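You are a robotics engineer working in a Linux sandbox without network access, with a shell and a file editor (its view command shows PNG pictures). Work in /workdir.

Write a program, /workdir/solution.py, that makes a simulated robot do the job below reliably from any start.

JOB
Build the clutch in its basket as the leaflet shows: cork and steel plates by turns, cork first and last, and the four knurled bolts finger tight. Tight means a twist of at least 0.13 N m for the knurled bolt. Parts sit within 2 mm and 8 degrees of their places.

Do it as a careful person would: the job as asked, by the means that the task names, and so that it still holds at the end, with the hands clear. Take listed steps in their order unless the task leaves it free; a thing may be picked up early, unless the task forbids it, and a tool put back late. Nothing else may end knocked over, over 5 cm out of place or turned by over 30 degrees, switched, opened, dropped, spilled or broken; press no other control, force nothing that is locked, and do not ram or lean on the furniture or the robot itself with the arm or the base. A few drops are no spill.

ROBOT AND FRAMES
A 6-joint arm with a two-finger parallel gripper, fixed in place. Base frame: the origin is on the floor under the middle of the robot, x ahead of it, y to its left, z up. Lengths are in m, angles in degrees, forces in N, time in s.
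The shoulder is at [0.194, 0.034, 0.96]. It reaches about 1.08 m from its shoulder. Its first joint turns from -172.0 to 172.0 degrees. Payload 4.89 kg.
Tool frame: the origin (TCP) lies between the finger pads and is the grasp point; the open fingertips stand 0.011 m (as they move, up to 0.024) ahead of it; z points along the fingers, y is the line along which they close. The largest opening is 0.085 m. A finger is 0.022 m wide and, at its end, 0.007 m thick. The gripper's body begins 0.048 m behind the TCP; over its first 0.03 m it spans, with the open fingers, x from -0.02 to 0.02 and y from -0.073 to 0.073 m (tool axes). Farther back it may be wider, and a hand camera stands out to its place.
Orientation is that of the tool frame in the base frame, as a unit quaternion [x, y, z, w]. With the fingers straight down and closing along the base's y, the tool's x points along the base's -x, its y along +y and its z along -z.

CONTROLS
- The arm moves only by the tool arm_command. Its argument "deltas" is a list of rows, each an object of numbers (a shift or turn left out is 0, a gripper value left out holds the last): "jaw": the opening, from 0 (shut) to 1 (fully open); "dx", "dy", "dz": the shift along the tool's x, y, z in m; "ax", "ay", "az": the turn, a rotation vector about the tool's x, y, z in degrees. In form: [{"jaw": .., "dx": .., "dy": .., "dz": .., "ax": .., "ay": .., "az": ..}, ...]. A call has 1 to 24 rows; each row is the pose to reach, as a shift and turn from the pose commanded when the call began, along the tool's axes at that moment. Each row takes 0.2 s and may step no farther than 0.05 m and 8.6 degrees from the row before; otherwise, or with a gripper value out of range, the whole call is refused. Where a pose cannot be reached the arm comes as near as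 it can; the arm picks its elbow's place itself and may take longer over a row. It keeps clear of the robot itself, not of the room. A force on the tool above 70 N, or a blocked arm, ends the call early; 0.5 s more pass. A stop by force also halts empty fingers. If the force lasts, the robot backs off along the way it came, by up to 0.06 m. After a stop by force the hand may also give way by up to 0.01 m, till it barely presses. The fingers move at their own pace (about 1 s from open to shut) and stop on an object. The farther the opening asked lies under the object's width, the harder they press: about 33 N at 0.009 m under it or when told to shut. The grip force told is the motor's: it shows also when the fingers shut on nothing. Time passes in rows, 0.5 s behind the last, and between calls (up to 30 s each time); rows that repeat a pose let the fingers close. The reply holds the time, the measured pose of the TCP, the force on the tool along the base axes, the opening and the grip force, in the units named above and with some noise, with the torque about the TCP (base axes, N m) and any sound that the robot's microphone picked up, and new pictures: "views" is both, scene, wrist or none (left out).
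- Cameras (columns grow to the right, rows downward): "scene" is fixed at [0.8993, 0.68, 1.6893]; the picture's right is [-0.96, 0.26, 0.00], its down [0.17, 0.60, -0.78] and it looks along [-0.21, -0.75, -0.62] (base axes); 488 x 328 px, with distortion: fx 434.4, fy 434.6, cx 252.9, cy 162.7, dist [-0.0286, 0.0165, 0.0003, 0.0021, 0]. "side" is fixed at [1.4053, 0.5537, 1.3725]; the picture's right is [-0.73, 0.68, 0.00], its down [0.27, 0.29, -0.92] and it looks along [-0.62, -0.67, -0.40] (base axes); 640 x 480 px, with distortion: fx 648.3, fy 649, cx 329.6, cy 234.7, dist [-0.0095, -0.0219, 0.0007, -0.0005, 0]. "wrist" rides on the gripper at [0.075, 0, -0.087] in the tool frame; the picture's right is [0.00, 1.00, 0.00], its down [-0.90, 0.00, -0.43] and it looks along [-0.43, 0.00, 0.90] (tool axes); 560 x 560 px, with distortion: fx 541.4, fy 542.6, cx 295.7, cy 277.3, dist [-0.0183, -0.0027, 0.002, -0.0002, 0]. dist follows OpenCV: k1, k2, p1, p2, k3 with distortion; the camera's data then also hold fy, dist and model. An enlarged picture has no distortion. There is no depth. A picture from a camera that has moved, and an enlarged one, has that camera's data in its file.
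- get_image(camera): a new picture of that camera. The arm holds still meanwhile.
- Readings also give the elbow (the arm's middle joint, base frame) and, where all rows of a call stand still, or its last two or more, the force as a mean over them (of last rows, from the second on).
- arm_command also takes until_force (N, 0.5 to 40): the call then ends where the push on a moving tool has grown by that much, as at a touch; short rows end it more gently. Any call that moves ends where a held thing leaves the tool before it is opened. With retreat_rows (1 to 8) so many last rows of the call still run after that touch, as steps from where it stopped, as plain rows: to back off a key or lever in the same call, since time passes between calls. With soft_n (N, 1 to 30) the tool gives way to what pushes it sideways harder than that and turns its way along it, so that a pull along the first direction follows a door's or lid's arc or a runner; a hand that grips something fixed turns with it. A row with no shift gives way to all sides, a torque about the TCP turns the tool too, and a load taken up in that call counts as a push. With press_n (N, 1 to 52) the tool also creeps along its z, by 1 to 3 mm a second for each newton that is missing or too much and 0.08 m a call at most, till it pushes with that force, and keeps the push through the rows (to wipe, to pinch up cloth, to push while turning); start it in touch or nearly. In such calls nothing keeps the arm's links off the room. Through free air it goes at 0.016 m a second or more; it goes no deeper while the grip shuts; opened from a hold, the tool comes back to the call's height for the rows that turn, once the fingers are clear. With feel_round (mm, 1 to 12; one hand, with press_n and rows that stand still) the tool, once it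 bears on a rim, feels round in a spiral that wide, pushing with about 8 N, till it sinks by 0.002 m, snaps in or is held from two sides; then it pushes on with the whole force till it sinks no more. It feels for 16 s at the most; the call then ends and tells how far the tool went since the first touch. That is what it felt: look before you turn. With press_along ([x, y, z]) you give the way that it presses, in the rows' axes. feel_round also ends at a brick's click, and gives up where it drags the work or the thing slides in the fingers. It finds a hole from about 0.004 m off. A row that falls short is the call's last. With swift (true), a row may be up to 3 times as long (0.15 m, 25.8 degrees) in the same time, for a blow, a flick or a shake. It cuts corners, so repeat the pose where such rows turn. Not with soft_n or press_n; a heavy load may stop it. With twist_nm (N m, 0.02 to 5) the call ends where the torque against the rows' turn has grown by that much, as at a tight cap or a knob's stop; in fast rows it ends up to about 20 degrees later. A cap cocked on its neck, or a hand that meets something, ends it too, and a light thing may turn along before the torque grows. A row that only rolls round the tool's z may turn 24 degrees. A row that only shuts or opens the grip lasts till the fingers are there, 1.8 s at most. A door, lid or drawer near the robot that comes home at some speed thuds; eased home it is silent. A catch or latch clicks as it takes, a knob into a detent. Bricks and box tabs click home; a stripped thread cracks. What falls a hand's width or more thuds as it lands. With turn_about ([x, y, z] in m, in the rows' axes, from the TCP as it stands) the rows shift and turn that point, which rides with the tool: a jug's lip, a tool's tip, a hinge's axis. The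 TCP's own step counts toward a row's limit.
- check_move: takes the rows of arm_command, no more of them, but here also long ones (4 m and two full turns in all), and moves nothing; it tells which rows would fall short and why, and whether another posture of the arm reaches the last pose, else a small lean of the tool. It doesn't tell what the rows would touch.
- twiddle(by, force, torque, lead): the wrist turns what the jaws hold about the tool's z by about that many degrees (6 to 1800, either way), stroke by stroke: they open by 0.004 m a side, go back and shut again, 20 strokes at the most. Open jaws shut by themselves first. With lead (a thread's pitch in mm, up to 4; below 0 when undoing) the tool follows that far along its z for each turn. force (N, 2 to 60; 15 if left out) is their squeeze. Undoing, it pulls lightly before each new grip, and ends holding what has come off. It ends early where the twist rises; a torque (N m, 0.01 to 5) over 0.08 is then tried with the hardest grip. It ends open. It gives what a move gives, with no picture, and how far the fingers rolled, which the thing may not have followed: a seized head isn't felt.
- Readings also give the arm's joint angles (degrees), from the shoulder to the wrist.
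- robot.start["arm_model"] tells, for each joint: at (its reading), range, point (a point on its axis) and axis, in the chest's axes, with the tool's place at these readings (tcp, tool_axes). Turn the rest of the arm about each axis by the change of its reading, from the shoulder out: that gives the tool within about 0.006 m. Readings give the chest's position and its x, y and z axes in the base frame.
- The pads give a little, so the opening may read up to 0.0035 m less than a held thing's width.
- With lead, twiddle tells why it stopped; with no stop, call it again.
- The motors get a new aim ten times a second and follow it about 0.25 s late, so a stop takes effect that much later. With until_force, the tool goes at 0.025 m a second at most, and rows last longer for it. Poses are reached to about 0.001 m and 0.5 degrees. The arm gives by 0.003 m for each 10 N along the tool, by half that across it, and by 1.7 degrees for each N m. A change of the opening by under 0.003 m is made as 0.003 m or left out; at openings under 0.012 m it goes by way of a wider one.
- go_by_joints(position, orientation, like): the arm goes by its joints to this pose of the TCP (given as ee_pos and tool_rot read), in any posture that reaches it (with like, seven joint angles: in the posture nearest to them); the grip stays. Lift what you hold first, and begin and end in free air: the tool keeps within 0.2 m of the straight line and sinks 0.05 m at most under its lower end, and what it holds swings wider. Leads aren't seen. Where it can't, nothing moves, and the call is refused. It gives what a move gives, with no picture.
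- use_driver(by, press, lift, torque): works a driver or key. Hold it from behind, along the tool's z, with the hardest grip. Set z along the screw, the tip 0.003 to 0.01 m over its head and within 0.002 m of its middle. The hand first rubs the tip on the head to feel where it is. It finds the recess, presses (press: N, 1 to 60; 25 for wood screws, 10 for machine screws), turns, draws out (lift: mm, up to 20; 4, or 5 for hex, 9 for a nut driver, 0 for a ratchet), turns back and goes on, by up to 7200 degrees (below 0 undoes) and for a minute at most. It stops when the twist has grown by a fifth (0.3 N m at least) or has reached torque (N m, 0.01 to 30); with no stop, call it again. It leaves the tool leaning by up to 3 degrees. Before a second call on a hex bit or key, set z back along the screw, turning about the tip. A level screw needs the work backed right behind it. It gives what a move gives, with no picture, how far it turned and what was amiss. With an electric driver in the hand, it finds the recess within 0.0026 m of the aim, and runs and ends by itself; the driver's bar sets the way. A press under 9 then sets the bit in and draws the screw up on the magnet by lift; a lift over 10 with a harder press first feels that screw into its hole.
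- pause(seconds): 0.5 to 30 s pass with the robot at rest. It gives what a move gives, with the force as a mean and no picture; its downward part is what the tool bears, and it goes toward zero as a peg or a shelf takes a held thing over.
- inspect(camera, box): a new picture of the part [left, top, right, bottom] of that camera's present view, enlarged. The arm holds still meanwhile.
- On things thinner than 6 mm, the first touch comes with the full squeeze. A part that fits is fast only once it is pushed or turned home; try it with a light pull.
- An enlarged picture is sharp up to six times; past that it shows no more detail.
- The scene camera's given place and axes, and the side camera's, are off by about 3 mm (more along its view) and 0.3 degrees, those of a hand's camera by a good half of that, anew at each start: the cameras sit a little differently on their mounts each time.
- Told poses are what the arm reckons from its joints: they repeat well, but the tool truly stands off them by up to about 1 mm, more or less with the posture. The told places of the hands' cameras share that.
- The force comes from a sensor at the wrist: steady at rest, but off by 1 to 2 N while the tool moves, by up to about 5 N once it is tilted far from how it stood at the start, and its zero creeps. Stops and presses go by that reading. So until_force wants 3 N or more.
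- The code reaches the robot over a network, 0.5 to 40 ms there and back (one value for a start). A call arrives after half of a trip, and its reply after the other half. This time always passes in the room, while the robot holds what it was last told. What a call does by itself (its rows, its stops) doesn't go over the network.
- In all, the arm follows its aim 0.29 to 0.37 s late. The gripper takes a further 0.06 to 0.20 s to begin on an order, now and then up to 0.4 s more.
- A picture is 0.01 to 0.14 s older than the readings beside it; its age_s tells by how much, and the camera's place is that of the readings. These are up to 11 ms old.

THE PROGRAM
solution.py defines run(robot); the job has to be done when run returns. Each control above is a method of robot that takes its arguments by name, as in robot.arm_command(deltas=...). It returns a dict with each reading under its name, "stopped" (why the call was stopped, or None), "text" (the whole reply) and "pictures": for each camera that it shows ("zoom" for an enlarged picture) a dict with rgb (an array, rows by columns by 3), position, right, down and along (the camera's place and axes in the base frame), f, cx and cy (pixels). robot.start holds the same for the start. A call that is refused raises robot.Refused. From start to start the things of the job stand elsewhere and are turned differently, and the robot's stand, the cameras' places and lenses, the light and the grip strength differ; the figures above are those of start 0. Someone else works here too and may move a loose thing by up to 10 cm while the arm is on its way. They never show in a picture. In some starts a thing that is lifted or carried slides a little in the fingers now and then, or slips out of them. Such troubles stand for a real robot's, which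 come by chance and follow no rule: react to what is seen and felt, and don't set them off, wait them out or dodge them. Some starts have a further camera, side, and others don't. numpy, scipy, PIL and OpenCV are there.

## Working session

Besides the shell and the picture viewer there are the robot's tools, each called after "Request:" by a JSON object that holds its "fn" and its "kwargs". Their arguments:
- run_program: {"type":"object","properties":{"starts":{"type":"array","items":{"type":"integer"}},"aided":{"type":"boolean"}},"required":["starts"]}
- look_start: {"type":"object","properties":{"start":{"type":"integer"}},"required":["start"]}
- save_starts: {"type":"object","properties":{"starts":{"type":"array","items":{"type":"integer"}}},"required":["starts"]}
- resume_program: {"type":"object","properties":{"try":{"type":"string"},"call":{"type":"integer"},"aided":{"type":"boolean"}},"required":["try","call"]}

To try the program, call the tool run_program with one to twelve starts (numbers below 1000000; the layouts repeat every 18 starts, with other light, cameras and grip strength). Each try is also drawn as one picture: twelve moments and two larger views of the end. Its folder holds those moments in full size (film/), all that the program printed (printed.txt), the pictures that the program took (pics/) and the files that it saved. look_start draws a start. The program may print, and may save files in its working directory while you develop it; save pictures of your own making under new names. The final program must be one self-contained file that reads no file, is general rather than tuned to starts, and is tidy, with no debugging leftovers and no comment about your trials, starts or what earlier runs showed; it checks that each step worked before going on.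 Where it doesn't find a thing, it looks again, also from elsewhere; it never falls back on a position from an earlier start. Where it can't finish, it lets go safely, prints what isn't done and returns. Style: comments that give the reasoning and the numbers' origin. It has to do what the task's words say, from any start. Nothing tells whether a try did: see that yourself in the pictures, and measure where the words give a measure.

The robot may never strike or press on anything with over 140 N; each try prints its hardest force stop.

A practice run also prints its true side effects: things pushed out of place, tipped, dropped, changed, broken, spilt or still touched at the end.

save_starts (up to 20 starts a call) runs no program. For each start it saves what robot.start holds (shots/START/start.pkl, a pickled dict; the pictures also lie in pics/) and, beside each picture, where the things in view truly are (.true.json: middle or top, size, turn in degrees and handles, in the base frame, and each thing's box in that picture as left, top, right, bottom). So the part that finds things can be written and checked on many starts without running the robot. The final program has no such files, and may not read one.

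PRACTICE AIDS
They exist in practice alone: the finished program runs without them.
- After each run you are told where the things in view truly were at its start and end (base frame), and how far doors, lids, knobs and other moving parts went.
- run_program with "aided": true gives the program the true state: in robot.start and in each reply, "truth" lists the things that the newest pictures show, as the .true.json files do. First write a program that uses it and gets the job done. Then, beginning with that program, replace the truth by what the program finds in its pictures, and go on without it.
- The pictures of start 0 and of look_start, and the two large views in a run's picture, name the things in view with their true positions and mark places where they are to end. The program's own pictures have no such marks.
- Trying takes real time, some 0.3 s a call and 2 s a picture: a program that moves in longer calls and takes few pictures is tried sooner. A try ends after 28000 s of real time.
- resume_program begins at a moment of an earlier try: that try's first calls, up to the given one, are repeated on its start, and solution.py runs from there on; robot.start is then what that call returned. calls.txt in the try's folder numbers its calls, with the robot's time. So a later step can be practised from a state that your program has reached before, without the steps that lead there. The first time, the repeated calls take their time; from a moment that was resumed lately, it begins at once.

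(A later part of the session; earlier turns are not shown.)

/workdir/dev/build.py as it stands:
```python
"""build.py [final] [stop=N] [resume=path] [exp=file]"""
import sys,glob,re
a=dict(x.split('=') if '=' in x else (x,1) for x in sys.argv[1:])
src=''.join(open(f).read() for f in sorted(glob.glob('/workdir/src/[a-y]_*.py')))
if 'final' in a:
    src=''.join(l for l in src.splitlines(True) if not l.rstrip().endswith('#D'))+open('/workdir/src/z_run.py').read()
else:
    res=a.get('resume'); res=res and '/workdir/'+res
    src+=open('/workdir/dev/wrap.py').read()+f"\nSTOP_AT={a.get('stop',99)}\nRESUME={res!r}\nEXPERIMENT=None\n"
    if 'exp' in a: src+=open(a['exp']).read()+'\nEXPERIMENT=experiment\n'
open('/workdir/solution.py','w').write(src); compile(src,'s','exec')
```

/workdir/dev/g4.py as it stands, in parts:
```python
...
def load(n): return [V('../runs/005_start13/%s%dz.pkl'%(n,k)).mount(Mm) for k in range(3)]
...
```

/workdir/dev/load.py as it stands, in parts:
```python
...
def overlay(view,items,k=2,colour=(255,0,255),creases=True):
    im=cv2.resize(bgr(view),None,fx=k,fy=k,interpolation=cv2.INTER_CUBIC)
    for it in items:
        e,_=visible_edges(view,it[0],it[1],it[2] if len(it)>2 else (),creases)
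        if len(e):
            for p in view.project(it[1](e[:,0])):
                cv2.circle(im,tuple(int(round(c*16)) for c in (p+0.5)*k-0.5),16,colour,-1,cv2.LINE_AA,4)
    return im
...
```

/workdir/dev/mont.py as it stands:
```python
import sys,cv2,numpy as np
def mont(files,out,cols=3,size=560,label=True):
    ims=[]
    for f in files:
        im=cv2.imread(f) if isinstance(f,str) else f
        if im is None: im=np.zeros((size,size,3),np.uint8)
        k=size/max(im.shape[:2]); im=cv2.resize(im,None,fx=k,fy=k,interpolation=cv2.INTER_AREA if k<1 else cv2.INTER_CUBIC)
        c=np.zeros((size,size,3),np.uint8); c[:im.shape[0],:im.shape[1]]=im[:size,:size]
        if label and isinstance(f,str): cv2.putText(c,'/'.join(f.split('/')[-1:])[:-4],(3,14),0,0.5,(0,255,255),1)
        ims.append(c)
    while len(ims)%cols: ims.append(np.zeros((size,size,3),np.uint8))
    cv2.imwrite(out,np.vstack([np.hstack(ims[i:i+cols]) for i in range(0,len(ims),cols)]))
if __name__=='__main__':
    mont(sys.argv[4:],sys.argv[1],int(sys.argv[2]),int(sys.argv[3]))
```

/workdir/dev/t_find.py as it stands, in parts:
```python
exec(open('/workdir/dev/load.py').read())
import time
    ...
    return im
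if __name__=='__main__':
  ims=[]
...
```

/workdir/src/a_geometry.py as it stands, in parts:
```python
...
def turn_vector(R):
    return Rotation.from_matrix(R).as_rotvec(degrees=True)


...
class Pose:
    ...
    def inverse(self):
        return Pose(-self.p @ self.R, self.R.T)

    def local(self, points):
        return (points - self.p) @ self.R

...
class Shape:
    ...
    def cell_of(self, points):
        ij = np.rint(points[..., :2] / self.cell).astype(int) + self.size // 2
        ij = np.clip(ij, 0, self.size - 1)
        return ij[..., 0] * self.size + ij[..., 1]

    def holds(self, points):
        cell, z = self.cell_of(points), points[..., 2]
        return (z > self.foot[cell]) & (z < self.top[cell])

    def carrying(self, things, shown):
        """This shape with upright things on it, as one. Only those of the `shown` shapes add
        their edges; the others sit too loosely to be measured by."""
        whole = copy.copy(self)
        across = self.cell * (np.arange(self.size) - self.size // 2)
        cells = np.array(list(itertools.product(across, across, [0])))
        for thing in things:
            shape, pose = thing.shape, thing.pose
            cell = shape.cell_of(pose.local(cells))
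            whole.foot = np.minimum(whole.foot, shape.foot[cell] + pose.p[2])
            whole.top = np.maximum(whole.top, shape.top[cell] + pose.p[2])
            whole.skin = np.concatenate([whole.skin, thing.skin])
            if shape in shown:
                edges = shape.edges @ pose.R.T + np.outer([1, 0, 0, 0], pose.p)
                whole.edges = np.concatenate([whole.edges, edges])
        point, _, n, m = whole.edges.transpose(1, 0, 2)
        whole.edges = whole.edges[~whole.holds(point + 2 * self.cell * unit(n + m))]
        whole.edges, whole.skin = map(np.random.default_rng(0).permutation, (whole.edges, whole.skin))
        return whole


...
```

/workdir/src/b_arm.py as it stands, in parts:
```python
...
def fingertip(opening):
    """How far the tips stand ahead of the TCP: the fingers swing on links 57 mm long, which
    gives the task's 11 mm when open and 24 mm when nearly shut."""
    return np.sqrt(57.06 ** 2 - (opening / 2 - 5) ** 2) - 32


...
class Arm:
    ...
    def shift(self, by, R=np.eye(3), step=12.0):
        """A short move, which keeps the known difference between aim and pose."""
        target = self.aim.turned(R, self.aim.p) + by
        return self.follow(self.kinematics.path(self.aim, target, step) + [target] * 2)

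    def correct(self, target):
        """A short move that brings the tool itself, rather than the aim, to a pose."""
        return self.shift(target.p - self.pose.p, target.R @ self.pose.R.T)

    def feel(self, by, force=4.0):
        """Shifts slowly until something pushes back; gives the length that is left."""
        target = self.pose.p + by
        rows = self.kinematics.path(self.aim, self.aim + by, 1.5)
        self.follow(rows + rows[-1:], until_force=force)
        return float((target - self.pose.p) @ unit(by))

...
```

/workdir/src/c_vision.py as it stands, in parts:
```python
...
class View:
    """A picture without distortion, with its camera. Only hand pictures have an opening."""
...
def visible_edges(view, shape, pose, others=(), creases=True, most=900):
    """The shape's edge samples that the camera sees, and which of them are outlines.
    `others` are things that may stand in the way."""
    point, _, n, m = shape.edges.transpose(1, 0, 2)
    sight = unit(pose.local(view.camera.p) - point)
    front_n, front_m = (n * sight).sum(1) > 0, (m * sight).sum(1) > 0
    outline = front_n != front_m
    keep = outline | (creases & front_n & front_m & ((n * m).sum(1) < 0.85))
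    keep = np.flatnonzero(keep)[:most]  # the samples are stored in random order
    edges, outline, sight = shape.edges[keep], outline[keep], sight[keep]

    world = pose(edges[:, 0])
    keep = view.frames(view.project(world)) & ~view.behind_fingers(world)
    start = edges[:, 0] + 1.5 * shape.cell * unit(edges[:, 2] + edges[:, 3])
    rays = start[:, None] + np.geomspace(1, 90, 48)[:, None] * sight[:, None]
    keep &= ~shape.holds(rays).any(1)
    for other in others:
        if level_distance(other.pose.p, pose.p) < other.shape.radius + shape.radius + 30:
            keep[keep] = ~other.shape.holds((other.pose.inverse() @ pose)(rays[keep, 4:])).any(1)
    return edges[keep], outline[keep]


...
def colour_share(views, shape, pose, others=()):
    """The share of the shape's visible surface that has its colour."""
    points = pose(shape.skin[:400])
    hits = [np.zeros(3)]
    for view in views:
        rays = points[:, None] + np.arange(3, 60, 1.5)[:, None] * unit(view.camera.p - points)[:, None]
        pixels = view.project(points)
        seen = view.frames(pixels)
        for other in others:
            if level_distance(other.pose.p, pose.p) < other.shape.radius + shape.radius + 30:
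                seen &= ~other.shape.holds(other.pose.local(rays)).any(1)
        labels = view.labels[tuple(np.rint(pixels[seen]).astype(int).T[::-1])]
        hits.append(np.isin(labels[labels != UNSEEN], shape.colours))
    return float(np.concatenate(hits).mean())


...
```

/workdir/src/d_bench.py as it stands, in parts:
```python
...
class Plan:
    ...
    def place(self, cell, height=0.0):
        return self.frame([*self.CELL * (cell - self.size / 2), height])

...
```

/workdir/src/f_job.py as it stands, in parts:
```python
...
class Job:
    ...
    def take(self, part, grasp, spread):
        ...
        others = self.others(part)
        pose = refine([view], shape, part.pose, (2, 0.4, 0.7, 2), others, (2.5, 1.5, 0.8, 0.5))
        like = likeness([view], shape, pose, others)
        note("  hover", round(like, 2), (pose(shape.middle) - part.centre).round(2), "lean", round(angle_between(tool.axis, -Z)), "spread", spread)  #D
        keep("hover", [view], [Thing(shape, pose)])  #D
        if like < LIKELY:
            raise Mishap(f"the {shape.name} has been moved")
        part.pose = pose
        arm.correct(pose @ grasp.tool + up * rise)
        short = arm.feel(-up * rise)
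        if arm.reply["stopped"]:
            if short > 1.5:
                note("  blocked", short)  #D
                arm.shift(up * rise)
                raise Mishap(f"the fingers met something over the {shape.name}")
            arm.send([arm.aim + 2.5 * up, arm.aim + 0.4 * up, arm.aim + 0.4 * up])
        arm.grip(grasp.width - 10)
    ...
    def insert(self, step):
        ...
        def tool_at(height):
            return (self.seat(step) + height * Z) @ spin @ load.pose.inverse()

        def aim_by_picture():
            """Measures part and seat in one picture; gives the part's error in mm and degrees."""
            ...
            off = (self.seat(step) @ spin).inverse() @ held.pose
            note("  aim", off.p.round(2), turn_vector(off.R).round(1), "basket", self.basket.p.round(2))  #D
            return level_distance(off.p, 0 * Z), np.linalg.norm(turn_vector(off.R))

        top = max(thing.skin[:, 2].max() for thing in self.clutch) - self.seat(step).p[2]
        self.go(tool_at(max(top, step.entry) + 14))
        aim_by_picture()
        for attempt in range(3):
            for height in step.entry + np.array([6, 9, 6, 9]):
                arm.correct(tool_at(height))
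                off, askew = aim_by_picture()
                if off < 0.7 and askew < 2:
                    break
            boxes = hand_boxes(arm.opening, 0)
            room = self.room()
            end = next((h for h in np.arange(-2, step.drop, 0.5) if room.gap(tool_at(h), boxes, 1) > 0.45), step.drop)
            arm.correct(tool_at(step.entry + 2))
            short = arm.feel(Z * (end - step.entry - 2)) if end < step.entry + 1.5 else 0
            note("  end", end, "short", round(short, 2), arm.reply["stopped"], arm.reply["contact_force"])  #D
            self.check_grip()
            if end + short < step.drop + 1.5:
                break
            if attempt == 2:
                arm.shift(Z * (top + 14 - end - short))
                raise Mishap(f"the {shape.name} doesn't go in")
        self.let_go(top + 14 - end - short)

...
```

Request:
{"fn": "run_program", "kwargs": {"starts": [13]}}

```text
start 13: the program ran to its end; ended at 52 s after 41 calls; force stops 0; side effects: none; picture: runs/013_start13/film.png
truly, at the start (base frame, m): thrust washer middle [0.659, -0.415, 0.759], turned -130.0 degrees; clutch hub middle [0.363, -0.348, 0.764], turned 75.0 degrees; pressure plate middle [0.297, -0.682, 0.759], turned -49.0 degrees; cork plate middle [0.589, -0.136, 0.759], turned -135.0 degrees; steel plate middle [0.232, -0.454, 0.759], turned -134.0 degrees; cork plate middle [0.483, -0.242, 0.759], turned -135.0 degrees; steel plate middle [0.128, -0.561, 0.759], turned -134.0 degrees; cork plate middle [0.691, -0.238, 0.759], turned -135.0 degrees; steel plate middle [0.336, -0.554, 0.759], turned -134.0 degrees; cork plate middle [0.585, -0.344, 0.759], turned -135.0 degrees; thrust button middle [0.343, -0.562,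 0.758], turned 63.0 degrees; clutch spring middle [0.45, -0.158, 0.752], turned -178.0 degrees; clutch spring middle [0.736, -0.066, 0.76], turned -150.0 degrees; clutch spring middle [0.643, 0.045, 0.752], turned -41.0 degrees; clutch spring middle [0.698, -0.028, 0.748], turned 34.0 degrees; knurled bolt middle [0.008, -0.721, 0.749], turned -7.0 degrees
truly, at the end (base frame, m): thrust washer middle [0.659, -0.415, 0.759], turned -130.0 degrees; clutch hub middle [0.363, -0.348, 0.764], turned 75.0 degrees; pressure plate middle [0.297, -0.682, 0.759], turned -49.0 degrees; cork plate middle [0.589, -0.136, 0.759], turned -135.0 degrees; steel plate middle [0.232, -0.454, 0.759], turned -134.0 degrees; cork plate middle [0.483, -0.242, 0.759], turned -135.0 degrees; steel plate middle [0.128, -0.561, 0.759], turned -134.0 degrees; cork plate middle [0.691, -0.238, 0.759], turned -135.0 degrees; steel plate middle [0.336, -0.554, 0.759], turned -134.0 degrees; cork plate middle [0.585, -0.344, 0.759], turned -135.0 degrees; thrust button middle [0.343, -0.562, 0.758], turned 63.0 degrees; clutch spring middle [0.45, -0.158, 0.752], turned -178.0 degrees; clutch spring middle [0.736, -0.066, 0.76], turned -150.0 degrees; clutch spring middle [0.643, 0.045, 0.752], turned -41.0 degrees; clutch spring middle [0.698, -0.028, 0.748], turned 34.0 degrees; knurled bolt middle [0.008, -0.721, 0.749], turned -7.0 degrees
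 ~~~~~~~^^^^^^^^^^^^^^^
  File "solution.py", line 1610, in do
    self.study(part)
    ~~~~~~~~~~^^^^^^
  File "solution.py", line 1431, in study
    views = self.close_views(part.centre, radius)
  File "solution.py", line 1422, in close_views
    self.go(tool, OPEN)
    ~~~~~~~^^^^^^^^^^^^
  File "solution.py", line 1339, in go
    corners = room.way(arm.aim, target, boxes)
  File "solution.py", line 1141, in way
    return [a] * (a.p[2] > start.p[2]) + [b] * (b.p[2] > end.p[2]) + [end]
           ~~~~^~~~~~~~~~~~~~~~~~~~~~~
TypeError: can't multiply sequence by non-int of type 'numpy.bool'

steps left 19 clock 52.4
```

```bash
cd /workdir && python3 - <<'E'
s=open('src/e_plan.py').read()
s=s.replace("return [a] * (a.p[2] > start.p[2]) + [b] * (b.p[2] > end.p[2]) + [end]","return [high for high, low in ((a, start), (b, end)) if high.p[2] > low.p[2]] + [end]")
open('src/e_plan.py','w').write(s)
E
cat runs/013_start13/log.txt | head -40 | cut -c1-150; ls runs/013_start13; tail -3 runs/013_start13/calls.txt | cut -c1-200; python3 dev/build.py stop=5 resume=runs/013_start13/cp0041.pkl
```

```text
[  16    23] basket [ 456.6 -455.3  740.1] 135.1 [-1.1   0.9  -1.61] [-0.03  0.1   0.03] 0.7053418577941531
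[  41    60]    pressure plate [ 296. -682.  740.] 0.96 [ 298. -681.  759.] 0.87
[  41    60]    hub [ 364. -349.  740.] 0.98 [ 363. -347.  764.] 0.56
[  41    61]    cork plate [ 585. -343.  740.] 0.99 [ 585. -343.  758.] 0.57
[  41    61]    cork plate [ 691. -237.  740.] 0.99 [ 691. -238.  758.] 0.68
[  41    61]    cork plate [ 483. -242.  740.] 0.99 [ 483. -242.  759.] 0.58
[  41    62]    cork plate [ 589. -135.  740.] 0.98 [ 589. -136.  759.] 0.54
[  41    62]    steel plate [ 337. -553.  740.] 1.0 [ 336. -553.  758.] 0.92
[  41    62]    steel plate [ 129. -561.  740.] 1.0 [ 128. -560.  759.] 0.91
[  41    62]    steel plate [ 233. -453.  740.] 1.0 [ 232. -452.  759.] 0.88
[  41    62]    thrust washer [ 659. -414.  740.] 1.0 [ 659. -414.  759.] 0.8
[  41    63]    spring [695. -26. 740.] 0.89 [698. -28. 748.] 0.54
[  41    63]    spring [ 449. -157.  740.] 0.79 [ 449. -157.  753.] 0.8
[  41    64]    spring [736. -65. 740.] 0.69 [736. -65. 760.] 0.77
[  41    64]    spring [642.  46. 740.] 0.68 [643.  46. 752.] 0.84
[  41    65]    bolt [  82. -686.  740.] 0.95 [  82. -687.  765.] 0.82
[  41    66]    bolt [ 121. -835.  740.] 0.95 [ 125. -840.  749.] 0.66
[  41    67]    bolt [  47. -651.  740.] 0.95 [  48. -652.  766.] 0.78
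[  41    67]    bolt [   2. -719.  740.] 0.88 [   9. -720.  749.] 0.67
[  41    68]    thrust button [ 344. -560.  740.] 1.0 [ 345. -560.  757.] 0.69
[  41    68] == step 0 thrust washer k1 clock 52
[  41    68] Traceback (most recent call last):
  File "solution.py", line 1665, in run
    try: (EXPERIMENT or Job.run)(job)
         ~~~~~~~~~~~~~~~~~~~~~~~^^^^^
  File "solution.py", line 1624, in run
    self.do(self.steps[0])
    ~~~~~~~^^^^^^^^^^^^^^^
  File "solution.py", line 1610, in do
    self.study(part)
    ~~~~~~~~~~^^^^^^
  File "solution.py", line 1431, in study
    views = self.close_views(part.centre, radius)
  File "solution.py", line 1422, in close_views
    self.go(tool, OPEN)
    ~~~~~~~^^^^^^^^^^^^
  File "solution.py", line 1339, in go
    corners = room.way(arm.aim, target, boxes)
  File "solution.py", line 1141, in way
    return [a] * (a.p[2] > start.p[2]) + [b] * (b.p[2] > end.p[2]) + [end]
calls.txt
cp0041.pkl
film
film.png
k001_survey.pkl
log.txt
pics
printed.txt
solution.py
39 50.1 s get_image
40 52.4 s arm_command
41 52.4 s get_image
```

Request:
{"fn": "resume_program", "kwargs": {"try": "013_start13", "call": 41}}

```text
start 13: the program ran to its end; ended at 216 s after 118 calls; force stops 0; side effects: none; picture: runs/014_start13/film.png
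truly, at the start (base frame, m): thrust washer middle [0.659, -0.415, 0.759], turned -130.0 degrees; clutch hub middle [0.363, -0.348, 0.764], turned 75.0 degrees; pressure plate middle [0.297, -0.682, 0.759], turned -49.0 degrees; cork plate middle [0.589, -0.136, 0.759], turned -135.0 degrees; steel plate middle [0.232, -0.454, 0.759], turned -134.0 degrees; cork plate middle [0.483, -0.242, 0.759], turned -135.0 degrees; steel plate middle [0.128, -0.561, 0.759], turned -134.0 degrees; cork plate middle [0.691, -0.238, 0.759], turned -135.0 degrees; steel plate middle [0.336, -0.554, 0.759], turned -134.0 degrees; cork plate middle [0.585, -0.344, 0.759], turned -135.0 degrees; thrust button middle [0.343, -0.562, 0.758], turned 63.0 degrees; clutch spring middle [0.45, -0.158, 0.752], turned -178.0 degrees; clutch spring middle [0.736, -0.066, 0.76], turned -150.0 degrees; clutch spring middle [0.643, 0.045, 0.752], turned -41.0 degrees; clutch spring middle [0.698, -0.028, 0.748], turned 34.0 degrees; knurled bolt middle [0.008, -0.721, 0.749], turned -7.0 degrees
truly, at the end (base frame, m): thrust washer middle [0.456, -0.457, 0.775], turned -145.0 degrees; clutch hub middle [0.456, -0.456, 0.8], turned 46.0 degrees; pressure plate middle [0.297, -0.682, 0.759], turned -49.0 degrees; cork plate middle [0.589, -0.136, 0.759], turned -135.0 degrees; steel plate middle [0.232, -0.454, 0.759], turned -134.0 degrees; cork plate middle [0.456, -0.455, 0.786], turned -135.0 degrees; steel plate middle [0.128, -0.561, 0.759], turned -134.0 degrees; cork plate middle [0.456, -0.456, 0.781], turned -135.0 degrees; steel plate middle [0.456, -0.456, 0.784], turned -135.0 degrees; cork plate middle [0.585, -0.344, 0.759], turned -135.0 degrees; thrust button middle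 [0.343, -0.562, 0.758], turned 63.0 degrees; clutch spring middle [0.45, -0.158, 0.752], turned -178.0 degrees; clutch spring middle [0.736, -0.066, 0.76], turned -150.0 degrees; clutch spring middle [0.643, 0.045, 0.752], turned -41.0 degrees; clutch spring middle [0.698, -0.028, 0.748], turned 34.0 degrees; knurled bolt middle [0.008, -0.721, 0.749], turned -7.0 degrees
steps left 14 clock 216.4
```

```bash
cd /workdir && cat runs/014_start13/log.txt | cut -c1-190; ls runs/014_start13 | tr '\n' ' '
cat > dev/show.py <<'E'
"""show.py run k1 k2 ... : overlays of kept views -> pics/m1.png"""
exec(open('/workdir/dev/load.py').read())
note=lambda *a:0
class _U(pickle.Unpickler):
    def persistent_load(self,p): return globals()[p[1]] if p[0]=='S' else None
def kept(f):
    d=_U(open(f,'rb')).load(); vs=[]
    for e in d['views']:
        t=e['told']; v=View(dict(rgb=cv2.imdecode(e['jpg'],1),f=e['f'],cx=e['c'][0],cy=e['c'][1],position=t.p/1000,right=t.R[:,0],down=t.R[:,1],along=t.R[:,2]),t.inverse()@e['camera'],e['opening'],e['cast']); vs.append(v)
    return vs,d['things']
def kfile(run,k): return glob.glob(f'/workdir/runs/{run}*/k{int(k):03d}_*.pkl')[0]
if __name__=='__main__':
    run=sys.argv[1]; ims=[]; args=[a for a in sys.argv[2:] if a[0]!='-']
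    for k in args:
        f=kfile(run,k); vs,ts=kept(f)
        for v in vs:
            im=overlay(v,[] if '-n' in sys.argv else [(t.shape,t.pose,[o for o in ts if o is not t]) for t in ts],k=520/v.rgb.shape[0])
            cv2.putText(im,f.split('/')[-1][:-4],(5,20),0,.6,(255,255,255),2); ims.append(im)
    c=3 if len(ims)!=4 else 2
    while len(ims)%c: ims.append(0*ims[0])
    cv2.imwrite('/workdir/pics/m1.png',np.vstack([np.hstack(ims[i:i+c]) for i in range(0,len(ims),c)]))
E
python3 dev/show.py 014 4 5 9 10 15 16 22
```

```text
[  41    46] == step 0 thrust washer k1 clock 52
[  45    51]   study thrust washer 0.92 [ 659.4 -414.5  758.2] [ 0.4 -0.2 -0.5] tilt 1.3
[  45    52]    grasp cost 1.0 of 144
[  47    57]   hover 0.89 [-0.08 -0.01 -0.16] lean 1 spread 4.5
[  50    64]   gripped 35.7 of 35.6 short 0.0 [-0.6, -1.0, 1.5]
[  53    76]   load 0.92 moved [-0.63  0.09  0.07] [-1.3 -0.  -0. ]
[  53    76]   aim [-0.45  0.43 47.63] [-0.6  1.   0.1] basket [ 456.59 -455.15  740.2 ]
[  55    81]   load 0.9 moved [-0.11 -0.02  0.19] [ 0.2  0.1 -0. ]
[  55    81]   aim [-0.18 -0.17 29.55] [ 0.1 -0.   0.1] basket [ 456.54 -455.32  740.17]
[  57    92]   end 3.0 short 0.0 None [-1.1, -0.9, 0.5]
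[  63   100]   confirm 0.95 [-0.33  0.44  0.19] [-0.2  0.2 -0. ]
[  63   100] == step 1 hub k6 clock 86
[  67   105]   study hub 0.74 [ 363.8 -347.5  763.5] [ 0.3 -0.3 -0.6] tilt 0.2
[  67   105]    grasp cost 0.4 of 4
[  70   109]   hover 0.62 [ 0.16  0.1  -0.04] lean 0 spread 4.5
[  73   118]   gripped 61.6 of 61.8 short 0.0 [-0.7, -0.4, 1.4]
[  76   126]   load 0.62 moved [-0.    0.   -0.29] [-0.1 -0.3 -0.2]
[  76   126]   aim [-0.08 -0.16 45.71] [-0.6  0.1  0.4] basket [ 456.67 -455.36  740.18]
[  78   129]   load 0.62 moved [ 0.01 -0.01 -0.05] [ 0. -0.  0.]
[  78   129]   aim [-0.11  0.43 37.53] [ 0.2  0.  -0.1] basket [ 456.47 -455.12  740.23]
[  81   144]   end -2.0 short 1.76 stopped in row 5: the force on the tool changed by as much as was asked; the commanded pose now lies on the row's line, as far along as the tool got [0.1, 
[  87   153]   confirm 0.75 [-0.2  -0.21 -0.46] [ 0.1 -0.  -0.2]
[  87   153] == step 2 cork plate k11 clock 123
[  91   158]   study cork plate 0.81 [ 691.1 -237.4  758.4] [0.4 0.2 0.2] tilt 0.2
[  91   158]    grasp cost 1.6 of 48
[  93   160]   hover 0.82 [ 0.17 -0.24  0.21] lean 0 spread 4.5
[  96   166]   gripped 18.2 of 18.5 short 0.0 [-0.7, -0.2, 0.9]
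[  99   177]   load 0.72 moved [ 0.01 -0.06 -0.12] [-0.   0.8 -0.1]
[  99   177]   aim [-0.44 -0.34 57.58] [0.5 0.6 0.1] basket [ 456.47 -455.4   740.42]
[ 101   182]   load 0.66 moved [-0.02  0.15 -0.11] [-0.4 -0.2 -0.2]
[ 101   182]   aim [-0.08  1.01 36.59] [ 0.4 -0.5  0. ] basket [ 456.57 -455.42  740.3 ]
[ 103   185]   load 0.69 moved [-0.03  0.01  0.03] [ 0.1 -0.  -0.1]
[ 103   185]   aim [ 0.73 -0.22 40.2 ] [-0.2  0.1  0.1] basket [ 456.6  -455.22  740.27]
[ 105   189]   load 0.65 moved [-0.01  0.    0.01] [-0.1 -0.1  0. ]
[ 105   189]   aim [-0.15 -0.08 37.36] [-0.2  0.   0.1] basket [ 456.78 -455.36  740.2 ]
[ 107   197]   end 24.5 short 0.0 None [-0.2, -0.4, 0.8]
[ 113   207]   confirm 0.87 [ 0.59 -0.28 -0.83] [0.  0.  0.1]
[ 113   207] == step 3 steel plate k18 clock 156
[ 117   212]   study steel plate 0.94 [ 336.1 -553.   758.5] [ 0.2 -0.3  0.1] tilt 0.2
[ 117   213]   study thrust button 0.7 [ 343.4 -561.5  757.2] [-1.9 -1.1  0.2] tilt 1.2
[ 117   213]    grasp cost 4.0 of 48
[ 119   216]   hover 0.82 [ 0.07 -0.28 -0.22] lean 0 spread 4.5
[ 122   223]   gripped 14.4 of 14.1 short 0.0 [-0.3, -0.6, 0.9]
[ 125   234]   load 0.72 moved [0.12 0.07 0.46] [ 0.7  0.1 -0.1]
[ 125   234]   aim [ 0.08  0.37 54.66] [-0.4  0.5  0.1] basket [ 456.51 -455.25  740.35]
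[ 127   238]   load 0.69 moved [-0.07  0.08  0.07] [ 0.2  0.2 -0. ]
[ 127   238]   aim [ 0.07 -0.55 34.18] [-0.1  0.2  0.1] basket [ 456.32 -455.35  740.33]
[ 129   245]   end 26.5 short 0.0 None [-0.4, -1.2, 0.1]
[ 135   255]   confirm 0.91 [-0.29  0.19 -0.02] [-0.1 -0.2 -0.1]
[ 135   255] == step 4 cork plate k23 clock 185
[ 139   261]   study cork plate 0.75 [ 483.3 -241.7  758.2] [ 0.6 -0.  -0.8] tilt 0.4
[ 139   262]   study spring 0.77 [ 450.2 -156.7  751. ] [ 0.7  0.6 -1.6] tilt 0.9
[ 139   262]    grasp cost 1.4 of 48
[ 141   264]   hover 0.75 [ 0.16 -0.19  0.15] lean 0 spread 4.5
[ 144   271]   gripped 18.2 of 18.5 short 0.0 [-0.5, -0.3, 0.9]
[ 147   282]   load 0.73 moved [-0.05  0.06 -0.07] [0.4 0.2 0. ]
[ 147   282]   aim [ 0.24  0.18 52.09] [0.  0.3 0. ] basket [ 456.6  -455.17  740.31]
[ 149   285]   load 0.63 moved [ 0.11  0.13 -0.24] [-0.3 -0.1 -0.1]
[ 149   285]   aim [-0.59  0.5  32.47] [0.2 0.  0.1] basket [ 456.7  -455.14  740.28]
[ 151   289]   load 0.67 moved [ 0.11 -0.1  -0.06] [0.1 0.2 0.2]
[ 151   289]   aim [ 0.35 -0.41 35.28] [-0.4 -0.2  0. ] basket [ 456.59 -455.27  740.23]
[ 153   299]   end 17.5 short 0.0 None [-0.1, -0.9, 0.6]
[ 159   308]   confirm 0.85 [ 0.41 -0.67 -0.72] [ 0.2  0.  -0. ]
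[ 159   308] == step 5 steel plate k29 clock 216
calls.txt cp0041.pkl cp0063.pkl cp0087.pkl cp0113.pkl cp0135.pkl cp0159.pkl film film.png k002_study.pkl k003_hover.pkl k004_aim.pkl k005_aim.pkl k006_confirm.pkl k007_study.pkl k008_hover.pkl k009_aim.pkl k010_aim.pkl k011_confirm.pkl k012_study.pkl k013_hover.pkl k014_aim.pkl k015_aim.pkl k016_aim.pkl k017_aim.pkl k018_confirm.pkl k019_study.pkl k020_hover.pkl k021_aim.pkl k022_aim.pkl k023_confirm.pkl k024_study.pkl k025_hover.pkl k026_aim.pkl k027_aim.pkl k028_aim.pkl k029_confirm.pkl log.txt pics printed.txt solution.py 
```

View /workdir/pics/m1.png

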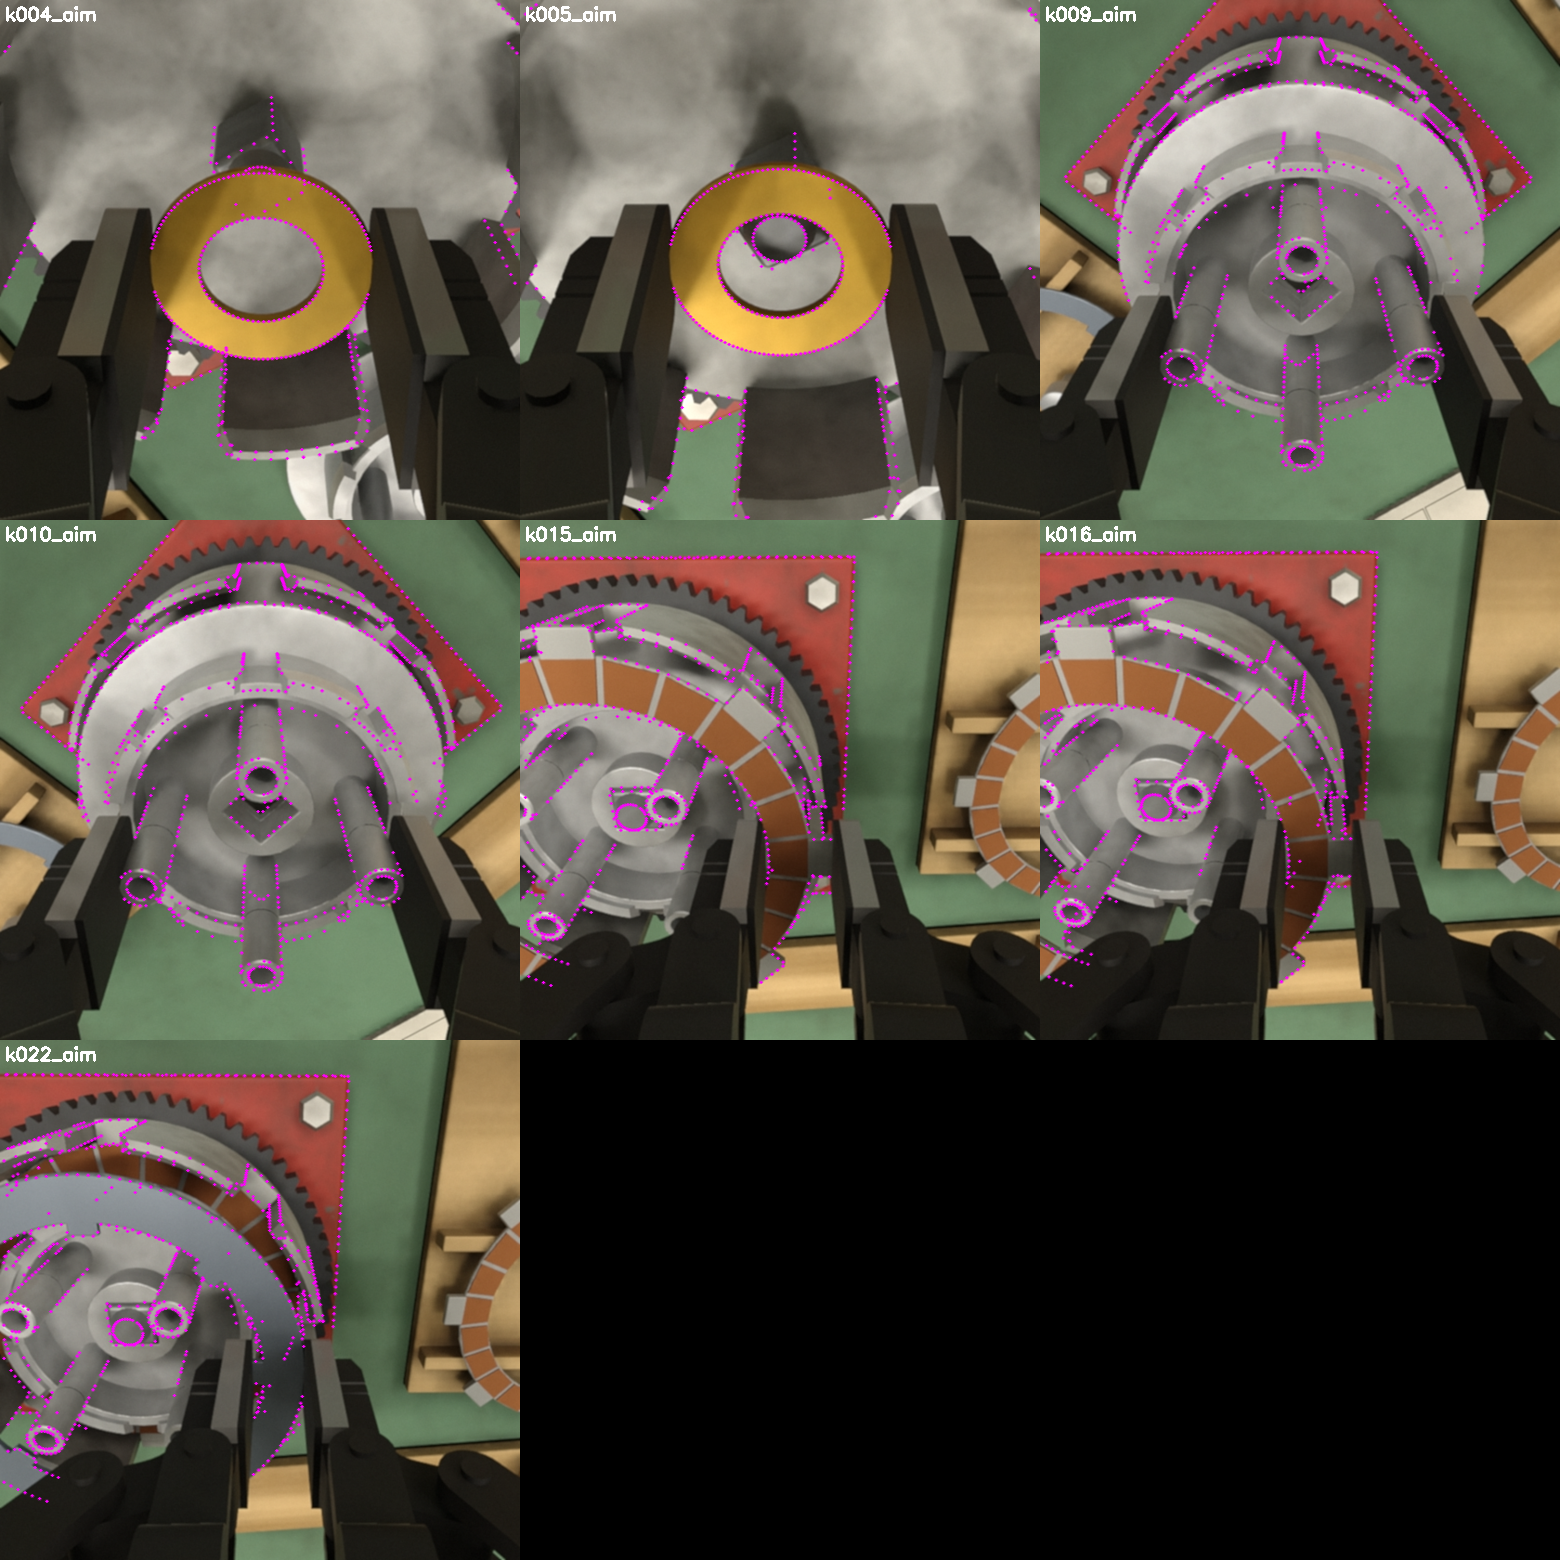

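```bash
cd /workdir && python3 - <<'E'
s=open('src/a_geometry.py').read()
s=s.replace('''    def carrying(self''','''    def blocks(self, rays):
        """Which rays (rows of points) pass through it, also between two of their points."""
        middle, half = (rays[:, 1:] + rays[:, :-1]) / 2, abs(np.diff(rays[..., 2])) / 2
        cell, z = self.cell_of(middle), middle[..., 2]
        return ((z + half > self.foot[cell]) & (z - half < self.top[cell])).any(1)

    def carrying(self''')
open('src/a_geometry.py','w').write(s)
s=open('src/c_vision.py').read()
s=s.replace("keep[keep] = ~other.shape.holds((other.pose.inverse() @ pose)(rays[keep, 4:])).any(1)","keep[keep] = ~other.shape.blocks((other.pose.inverse() @ pose)(rays[keep, 4:]))")
s=s.replace("seen &= ~other.shape.holds(other.pose.local(rays)).any(1)","seen &= ~other.shape.blocks(other.pose.local(rays))")
open('src/c_vision.py','w').write(s)
s=open('src/b_arm.py').read()
a=s.index('    def correct(self'); b=s.index('    def feel(self')
s=s[:a]+'''    def correct(self, target, point, slack):
        """A short move that brings the tool itself, rather than the aim, to a pose. Even a
        small turn leaves the arm up to a millimetre off, so an error of under `slack` degrees
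        is left as it is, and only `point` (in the tool frame) is brought to its place."""
        R = target.R @ self.pose.R.T
        if np.linalg.norm(turn_vector(R)) < slack:
            return self.shift(target(point) - self.pose(point))
        return self.shift(target.p - self.pose.p, R)

'''+s[b:]
open('src/b_arm.py','w').write(s)
s=open('src/f_job.py').read()
s=s.replace("arm.correct(pose @ grasp.tool + up * rise)","arm.correct(pose @ grasp.tool + up * rise, Z * fingertip(grasp.width), 1.5)")
s=s.replace('''            for height in step.entry + np.array([6, 9, 6, 9]):
                arm.correct(tool_at(height))
                off, askew = aim_by_picture()
                if off < 0.7 and askew < 2:
                    break''','''            for height in step.entry + np.array([6, 9, 6, 9]):
                arm.correct(tool_at(height), load.pose.p, 1.2)
                off, askew = aim_by_picture()
                if off < 1.2 and askew < 1.6:
                    break''').replace("arm.correct(tool_at(step.entry + 2))","arm.correct(tool_at(step.entry + 2), load.pose.p, 3)")
s=s.replace('''arm.reply["stopped"], arm.reply["contact_force"])  #D''','''bool(arm.reply["stopped"]), arm.reply["contact_force"])  #D''')
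open('src/f_job.py','w').write(s)
E
python3 dev/build.py stop=16 resume=runs/014_start13/cp0159.pkl
```

```text
(no output)
```

Request:
{"fn": "resume_program", "kwargs": {"try": "014_start13", "call": 159}}

```text
start 13: the program ran to its end; ended at 550 s after 221 calls; force stops 0; side effects: cl spring1 is still touched; picture: runs/015_start13/film.png
truly, at the start (base frame, m): thrust washer middle [0.659, -0.415, 0.759], turned -130.0 degrees; clutch hub middle [0.363, -0.348, 0.764], turned 75.0 degrees; pressure plate middle [0.297, -0.682, 0.759], turned -49.0 degrees; cork plate middle [0.589, -0.136, 0.759], turned -135.0 degrees; steel plate middle [0.232, -0.454, 0.759], turned -134.0 degrees; cork plate middle [0.483, -0.242, 0.759], turned -135.0 degrees; steel plate middle [0.128, -0.561, 0.759], turned -134.0 degrees; cork plate middle [0.691, -0.238, 0.759], turned -135.0 degrees; steel plate middle [0.336, -0.554, 0.759], turned -134.0 degrees; cork plate middle [0.585, -0.344, 0.759], turned -135.0 degrees; thrust button middle [0.343, -0.562, 0.758], turned 63.0 degrees; clutch spring middle [0.45, -0.158, 0.752], turned -178.0 degrees; clutch spring middle [0.736, -0.066, 0.76], turned -150.0 degrees; clutch spring middle [0.643, 0.045, 0.752], turned -41.0 degrees; clutch spring middle [0.698, -0.028, 0.748], turned 34.0 degrees; knurled bolt middle [0.008, -0.721, 0.749], turned -7.0 degrees
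truly, at the end (base frame, m): thrust washer middle [0.456, -0.457, 0.775], turned -145.0 degrees; clutch hub middle [0.456, -0.456, 0.8], turned 45.0 degrees; pressure plate middle [0.456, -0.457, 0.806], turned -45.0 degrees; cork plate middle [0.456, -0.456, 0.796], turned -135.0 degrees; steel plate middle [0.456, -0.456, 0.794], turned -135.0 degrees; cork plate middle [0.456, -0.455, 0.786], turned -135.0 degrees; steel plate middle [0.456, -0.456, 0.789], turned -44.0 degrees; cork plate middle [0.456, -0.456, 0.781], turned -135.0 degrees; steel plate middle [0.456, -0.457, 0.784], turned -135.0 degrees; cork plate middle [0.457, -0.456, 0.791], turned -135.0 degrees; thrust button middle [0.457, -0.457, 0.813], turned 63.0 degrees; clutch spring middle [0.431, -0.456, 0.814], turned 152.0 degrees; clutch spring middle [0.479, -0.455, 0.858], turned 166.0 degrees; clutch spring middle [0.456, -0.482, 0.814], turned -98.0 degrees; clutch spring middle [0.698, -0.028, 0.748], turned 34.0 degrees; knurled bolt middle [0.008, -0.721, 0.749], turned -7.0 degrees
Traceback (most recent call last):
  File "solution.py", line 1676, in run
    try: (EXPERIMENT or Job.run)(job)
         ~~~~~~~~~~~~~~~~~~~~~~~^^^^^
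  File "solution.py", line 1635, in run
    self.do(self.steps[0])
    ~~~~~~~^^^^^^^^^^^^^^^
  File "solution.py", line 1626, in do
    self.insert(step)
    ~~~~~~~~~~~^^^^^^
  File "solution.py", line 1591, in insert
    raise Mishap(f"the {shape.name} doesn't go in")
<run_path>.Mishap: the spring doesn't go in

steps left 6 clock 550.0
```

```bash
cd /workdir && cat runs/015_start13/log.txt | cut -c1-170
```

```text
[ 159   212] == step 5 steel plate k29 clock 216
[ 163   218]   study steel plate 0.94 [ 128.5 -560.5  758. ] [ 0.5 -0.4 -0.8] tilt 0.2
[ 163   218]    grasp cost 4.1 of 48
[ 165   221]   hover 0.86 [ 0.29 -0.09  0.03] lean 0 spread 4.5
[ 168   229]   gripped 14.4 of 14.1 short 0.0 [-0.2, -0.4, 0.3]
[ 171   246]   load 0.73 moved [-0.28  0.11 -0.14] [-0.  -0.4  0.2]
[ 171   246]   aim [ 0.56 -0.63 50.15] [-0.3 -0.  -0.3] basket [ 456.6  -455.38  740.72]
[ 173   250]   load 0.73 moved [ 0.05 -0.04 -0.02] [ 0.1  0.2 -0.1]
[ 173   250]   aim [-7.000e-01  2.000e-02  2.886e+01] [-0.2  0.1 -0.3] basket [ 456.63 -455.53  740.53]
[ 175   256]   end 23.4 short 0.0 False [-0.8, -0.5, -0.7]
[ 181   267]   confirm 0.93 [ 0.22  0.37 -0.03] [-0.1 -0.1  0.2]
[ 181   267] == step 6 cork plate k34 clock 247
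[ 185   273]   study cork plate 0.71 [ 585.2 -343.4  758.2] [0.5 0.  0. ] tilt 0.2
[ 185   273]    grasp cost 1.4 of 48
[ 187   279]   hover 0.64 [ 0.11 -0.27  0.09] lean 0 spread 4.5
[ 190   286]   gripped 18.2 of 18.5 short 0.0 [-0.4, -0.3, 0.8]
[ 193   298]   load 0.67 moved [ 0.27  0.14 -0.  ] [ 0.1  0.5 -0.2]
[ 193   298]   aim [-0.71  0.38 46.92] [0.3 0.3 0.3] basket [ 456.5  -455.21  740.06]
[ 195   303]   load 0.61 moved [ 0.04  0.07 -0.08] [-0.1 -0.  -0. ]
[ 195   303]   aim [ 0.    0.46 27.32] [0.4 0.3 0.3] basket [ 456.33 -455.43  740.24]
[ 197   310]   end 17.5 short 0.0 False [-0.6, -0.3, 0.3]
[ 203   322]   confirm 0.86 [ 0.24 -0.7  -0.84] [ 0.1 -0.1 -0. ]
[ 203   322] == step 7 steel plate k39 clock 279
[ 207   327]   study steel plate 0.94 [ 232.8 -452.8  758.2] [ 0.5 -0.3 -0.7] tilt 0.2
[ 207   327]    grasp cost 3.9 of 48
[ 209   330]   hover 0.86 [ 0.03 -0.21 -0.09] lean 0 spread 4.5
[ 212   338]   gripped 14.4 of 14.1 short 0.0 [-0.5, -0.3, 1.0]
[ 215   349]   load 0.68 moved [ 0.45  0.04 -0.14] [ 0.1 -0.1 -0. ]
[ 215   349]   aim [-0.31  0.29 44.7 ] [0.1 0.1 0. ] basket [ 456.79 -455.3   740.21]
[ 217   354]   load 0.6 moved [ 0.08  0.09 -0.16] [ 0.2  0.4 -0.1]
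[ 217   354]   aim [-0.32  0.44 24.35] [0.2 0.5 0.1] basket [ 456.62 -455.15  740.22]
[ 219   360]   end 18.0 short 0.0 False [-0.5, -0.2, -0.1]
[ 225   370]   confirm 0.93 [ 0.01 -0.36  0.  ] [-0.1 -0.1 -0.3]
[ 225   370] == step 8 cork plate k44 clock 308
[ 229   377]   study cork plate 0.79 [ 589.4 -135.9  758. ] [ 0.7 -0.2 -1. ] tilt 0.2
[ 229   377]    grasp cost 1.5 of 48
[ 231   380]   hover 0.75 [0.07 0.   0.22] lean 0 spread 4.5
[ 234   387]   gripped 18.2 of 18.5 short 0.0 [-0.4, -0.5, 0.6]
[ 237   400]   load 0.71 moved [-0.21 -0.02 -0.6 ] [ 0.5  0.1 -0.3]
[ 237   400]   aim [-3.90e-01  3.00e-02  4.27e+01] [-0.2  0.5  0.4] basket [ 456.49 -455.    740.37]
[ 239   404]   load 0.63 moved [ 0.26  0.07 -0.42] [-0.4 -0.   0.1]
[ 239   404]   aim [ 0.69  0.21 22.48] [0.  0.2 0.3] basket [ 456.45 -455.25  740.29]
[ 241   414]   end 8.0 short 0.0 False [-0.4, -0.5, 1.0]
[ 247   422]   confirm 0.92 [ 0.12  0.1  -0.83] [-0.3  0.1  0.4]
[ 247   422] == step 9 pressure plate k49 clock 338
[ 251   430]   study pressure plate 0.8 [ 297.9 -681.3  758.3] [ 0.1 -0.3 -1. ] tilt 12.3
[ 251   430]    grasp cost 2.1 of 4
[ 253   434]   hover 0.8 [ 0.21 -0.21 -0.2 ] lean 12 spread 4.5
[ 256   442]   gripped 22.8 of 22.7 short 0.0 [-0.9, 0.0, 0.4]
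[ 259   451]   load 0.75 moved [-0.01  0.12  0.22] [-0.1  0.1  0.2]
[ 259   451]   aim [ 0.11  0.12 39.81] [ 0.   0.  -0.4] basket [ 456.55 -455.24  740.25]
[ 261   454]   load 0.79 moved [-0.01 -0.    0.03] [ 0.  0. -0.]
[ 261   454]   aim [ 0.09  0.13 32.02] [ 0.1  0.  -0.2] basket [ 456.52 -455.07  740.2 ]
[ 264   485]   end -2.0 short 0.0 False [-0.6, 0.6, 4.2]
[ 270   502]   confirm 0.88 [-0.28  0.06 -0.25] [ 0.1 -0.1 -0.2]
[ 270   502] == step 10 thrust button k54 clock 377
[ 274   508]   study thrust button 0.77 [ 343.2 -561.2  757.4] [-0.1  0.2  0.2] tilt 1.4
[ 274   510]    grasp cost 6.0 of 4536
[ 277   519]   hover 0.65 [ 0.05 -0.4  -0.11] lean 8 spread 4.5
[ 280   527]   gripped 16.7 of 16.7 short 0.0 [-0.6, -1.1, 1.8]
[ 283   534]   load 0.41 moved [-0.96  0.05  0.18] [-0.3  0.6 -0.1]
[ 283   534]   aim [-0.59  0.68 34.3 ] [-0.6 -0.4  0.2] basket [ 456.69 -455.45  740.25]
[ 285   537]   load 0.41 moved [-0.18  0.03  0.33] [-0.3  0.3 -0. ]
[ 285   537]   aim [ 0.16 -0.17 15.34] [-1.1 -0.4  0.1] basket [ 456.69 -455.45  740.25]
[ 287   548]   end 0.5 short 0.0 False [-0.7, -0.6, 1.7]
[ 293   558]   confirm 0.9 [-0.49 -0.11  0.19] [-0.5 -0.7  0. ]
[ 293   558] == step 11 spring k59 clock 413
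[ 297   564]   study spring 0.82 [ 450.6 -156.9  750.5] [ 0.4 -0.2 -0.6] tilt 2.1
[ 297   565]    grasp cost 0.1 of 6360
[ 299   569]   hover 0.7 [0.35 0.13 0.02] lean 2 spread 4.5
[ 302   574]   gripped 16.3 of 16.0 short 0.0 [-0.4, -0.2, 1.5]
[ 305   583]   load 0.49 moved [-1.01  0.22 -0.19] [-0.2 -5.8  0. ]
[ 305   583]   aim [-2.47 -1.81 36.24] [-2.9  5.3  0. ] basket [ 456.33 -455.37  740.08]
[ 307   586]   load 0.52 moved [-0.03  0.01 -0.05] [ 0.  -0.4  0. ]
[ 307   586]   aim [-0.04  0.25 28.48] [0.2 0.3 0.1] basket [ 456.42 -455.31  740.07]
[ 309   614]   end -2.0 short 1.81 True [-0.1, -0.7, 2.1]
[ 315   623]   confirm 0.72 [-0.67 -0.22  0.24] [ 0.5  1.1 -0. ]
[ 315   623] == step 12 spring k64 clock 450
[ 319   633]   study spring 0.81 [643.7  45.4 750.7] [ 1.1 -0.3 -1.6] tilt 1.7
[ 319   634]    grasp cost 0.4 of 6360
[ 323   642]   hover 0.74 [ 0.05 -0.47 -0.01] lean 2 spread 4.5
[ 326   650]   gripped 16.3 of 16.0 short 0.0 [-0.2, -0.7, 1.9]
[ 329   661]   load 0.56 moved [ 5.    0.4  -3.71] [-0.7  9.4  0. ]
[ 329   661]   aim [ 6.44 -3.69 41.79] [-4.  -8.3 -0.2] basket [ 456.51 -455.08  740.01]
[ 331   664]   load 0.54 moved [ 0.3  -0.04  0.04] [-0.3  1.4  0. ]
[ 331   664]   aim [ 0.77  0.23 27.89] [-0.7 -1.3 -0.1] basket [ 456.34 -455.    740.06]
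[ 333   684]   end 5 short 20.73 True [0.0, -0.6, 1.4]
[ 335   688]   load 0.54 moved [ 0.01  0.03 -0.03] [-0.1  0.3  0. ]
[ 335   689]   aim [ 0.49 -0.39 27.66] [-0.5 -0.5  0. ] basket [ 456.11 -455.11  740.1 ]
[ 337   707]   end 5 short 20.56 True [-0.2, -1.1, 0.8]
[ 339   712]   load 0.53 moved [-4.2  -0.33  0.42] [  1.5 -15.8  -0.1]
[ 339   712]   aim [-6.75  3.46 28.27] [ 6.8 13.6  0.3] basket [ 456.3  -454.86  740.14]
[ 341   717]   load 0.62 moved [-0.57 -0.01  1.9 ] [ 0.6 -2.2  0.1]
[ 341   717]   aim [-1.44  0.46 29.58] [1.4 2.2 0.2] basket [ 456.24 -455.31  740.12]
[ 343   720]   load 0.62 moved [-0.17  0.03  0.31] [-0.   0.2 -0. ]
[ 343   720]   aim [-0.12 -0.48 28.04] [ 0.2 -0.3 -0.3] basket [ 456.51 -455.37  740.09]
[ 345   737]   end -2.0 short 8.36 True [0.1, -0.7, 1.6]
[ 351   747]   confirm 0.68 [-0.49  0.33  0.7 ] [ 0.5  0.8 -0. ]
[ 351   747] == step 13 spring k73 clock 507
[ 355   753]   study spring 0.78 [736.3 -64.9 759.1] [ 0.3  0.5 -0.7] tilt 0.6
[ 355   754]   study spring 0.58 [696.9 -26.5 747.3] [-0.7  1.8 -0.4] tilt 89.2
[ 355   755]    grasp cost 0.2 of 6360
[ 357   762]   hover 0.75 [-0.48 -0.67 -0.02] lean 1 spread 4.5
[ 360   770]   gripped 16.0 of 16.0 short 0.0 [-0.3, -0.2, 0.6]
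[ 363   779]   load 0.6 moved [-5.31  0.17  6.46] [-2.2 -5.5 -0.1]
[ 363   779]   aim [ 5.77  2.64 32.53] [ 4.  -4.5 -0.3] basket [ 456.64 -455.33  740.35]
[ 365   782]   load 0.64 moved [ 1.31  0.43 -1.68] [-1.3  0.4 -0. ]
[ 365   782]   aim [-1.76  0.42 29.81] [0.8 0.8 0.2] basket [ 456.67 -455.27  740.34]
[ 367   786]   load 0.62 moved [-0.27  0.48 -0.  ] [-1.8 -1.5 -0.1]
[ 367   786]   aim [-3.00e-02  1.23e+00  3.07e+01] [3.  0.  0.1] basket [ 456.66 -455.29  740.34]
[ 369   789]   load 0.63 moved [-0.18  0.12  0.06] [-0.5 -0.7  0. ]
[ 369   789]   aim [ 0.85 -0.53 27.62] [ 0.7 -0.7 -0.4] basket [ 456.5  -455.13  740.31]
[ 371   797]   end 4.0 short 13.42 True [0.1, 0.4, 0.6]
[ 373   802]   load 0.59 moved [-0.12  0.04  0.1 ] [-0.3 -0.  -0. ]
[ 373   802]   aim [-0.21  0.8  28.3 ] [ 1.1 -0.6 -0.4] basket [ 456.76 -455.12  740.35]
[ 375   809]   end 4.0 short 13.16 True [-0.3, -0.4, 2.1]
[ 377   813]   load 0.62 moved [-0.13 -0.08  0.09] [ 0.4 -0.4  0.1]
[ 377   813]   aim [ 0.06 -0.29 28.07] [-0.1 -0.4  0. ] basket [ 456.64 -455.21  740.34]
[ 379   826]   end 4.0 short 13.27 True [0.2, 0.4, 1.3]
[ 380   831] Traceback (most recent call last):
  File "solution.py", line 1676, in run
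    try: (EXPERIMENT or Job.run)(job)
         ~~~~~~~~~~~~~~~~~~~~~~~^^^^^
  File "solution.py", line 1635, in run
    self.do(self.steps[0])
    ~~~~~~~^^^^^^^^^^^^^^^
  File "solution.py", line 1626, in do
    self.insert(step)
    ~~~~~~~~~~~^^^^^^
  File "solution.py", line 1591, in insert
    raise Mishap(f"the {shape.name} doesn't go in")
<run_path>.Mishap: the spring doesn't go in
```

```bash
cd /workdir && python3 dev/show.py 015 55 57 60 61 62 67 76 77 -n && cp pics/m1.png pics/m2.png && python3 dev/show.py 015 57 62 67 76 79 64 73
```

```text
(no output)
```

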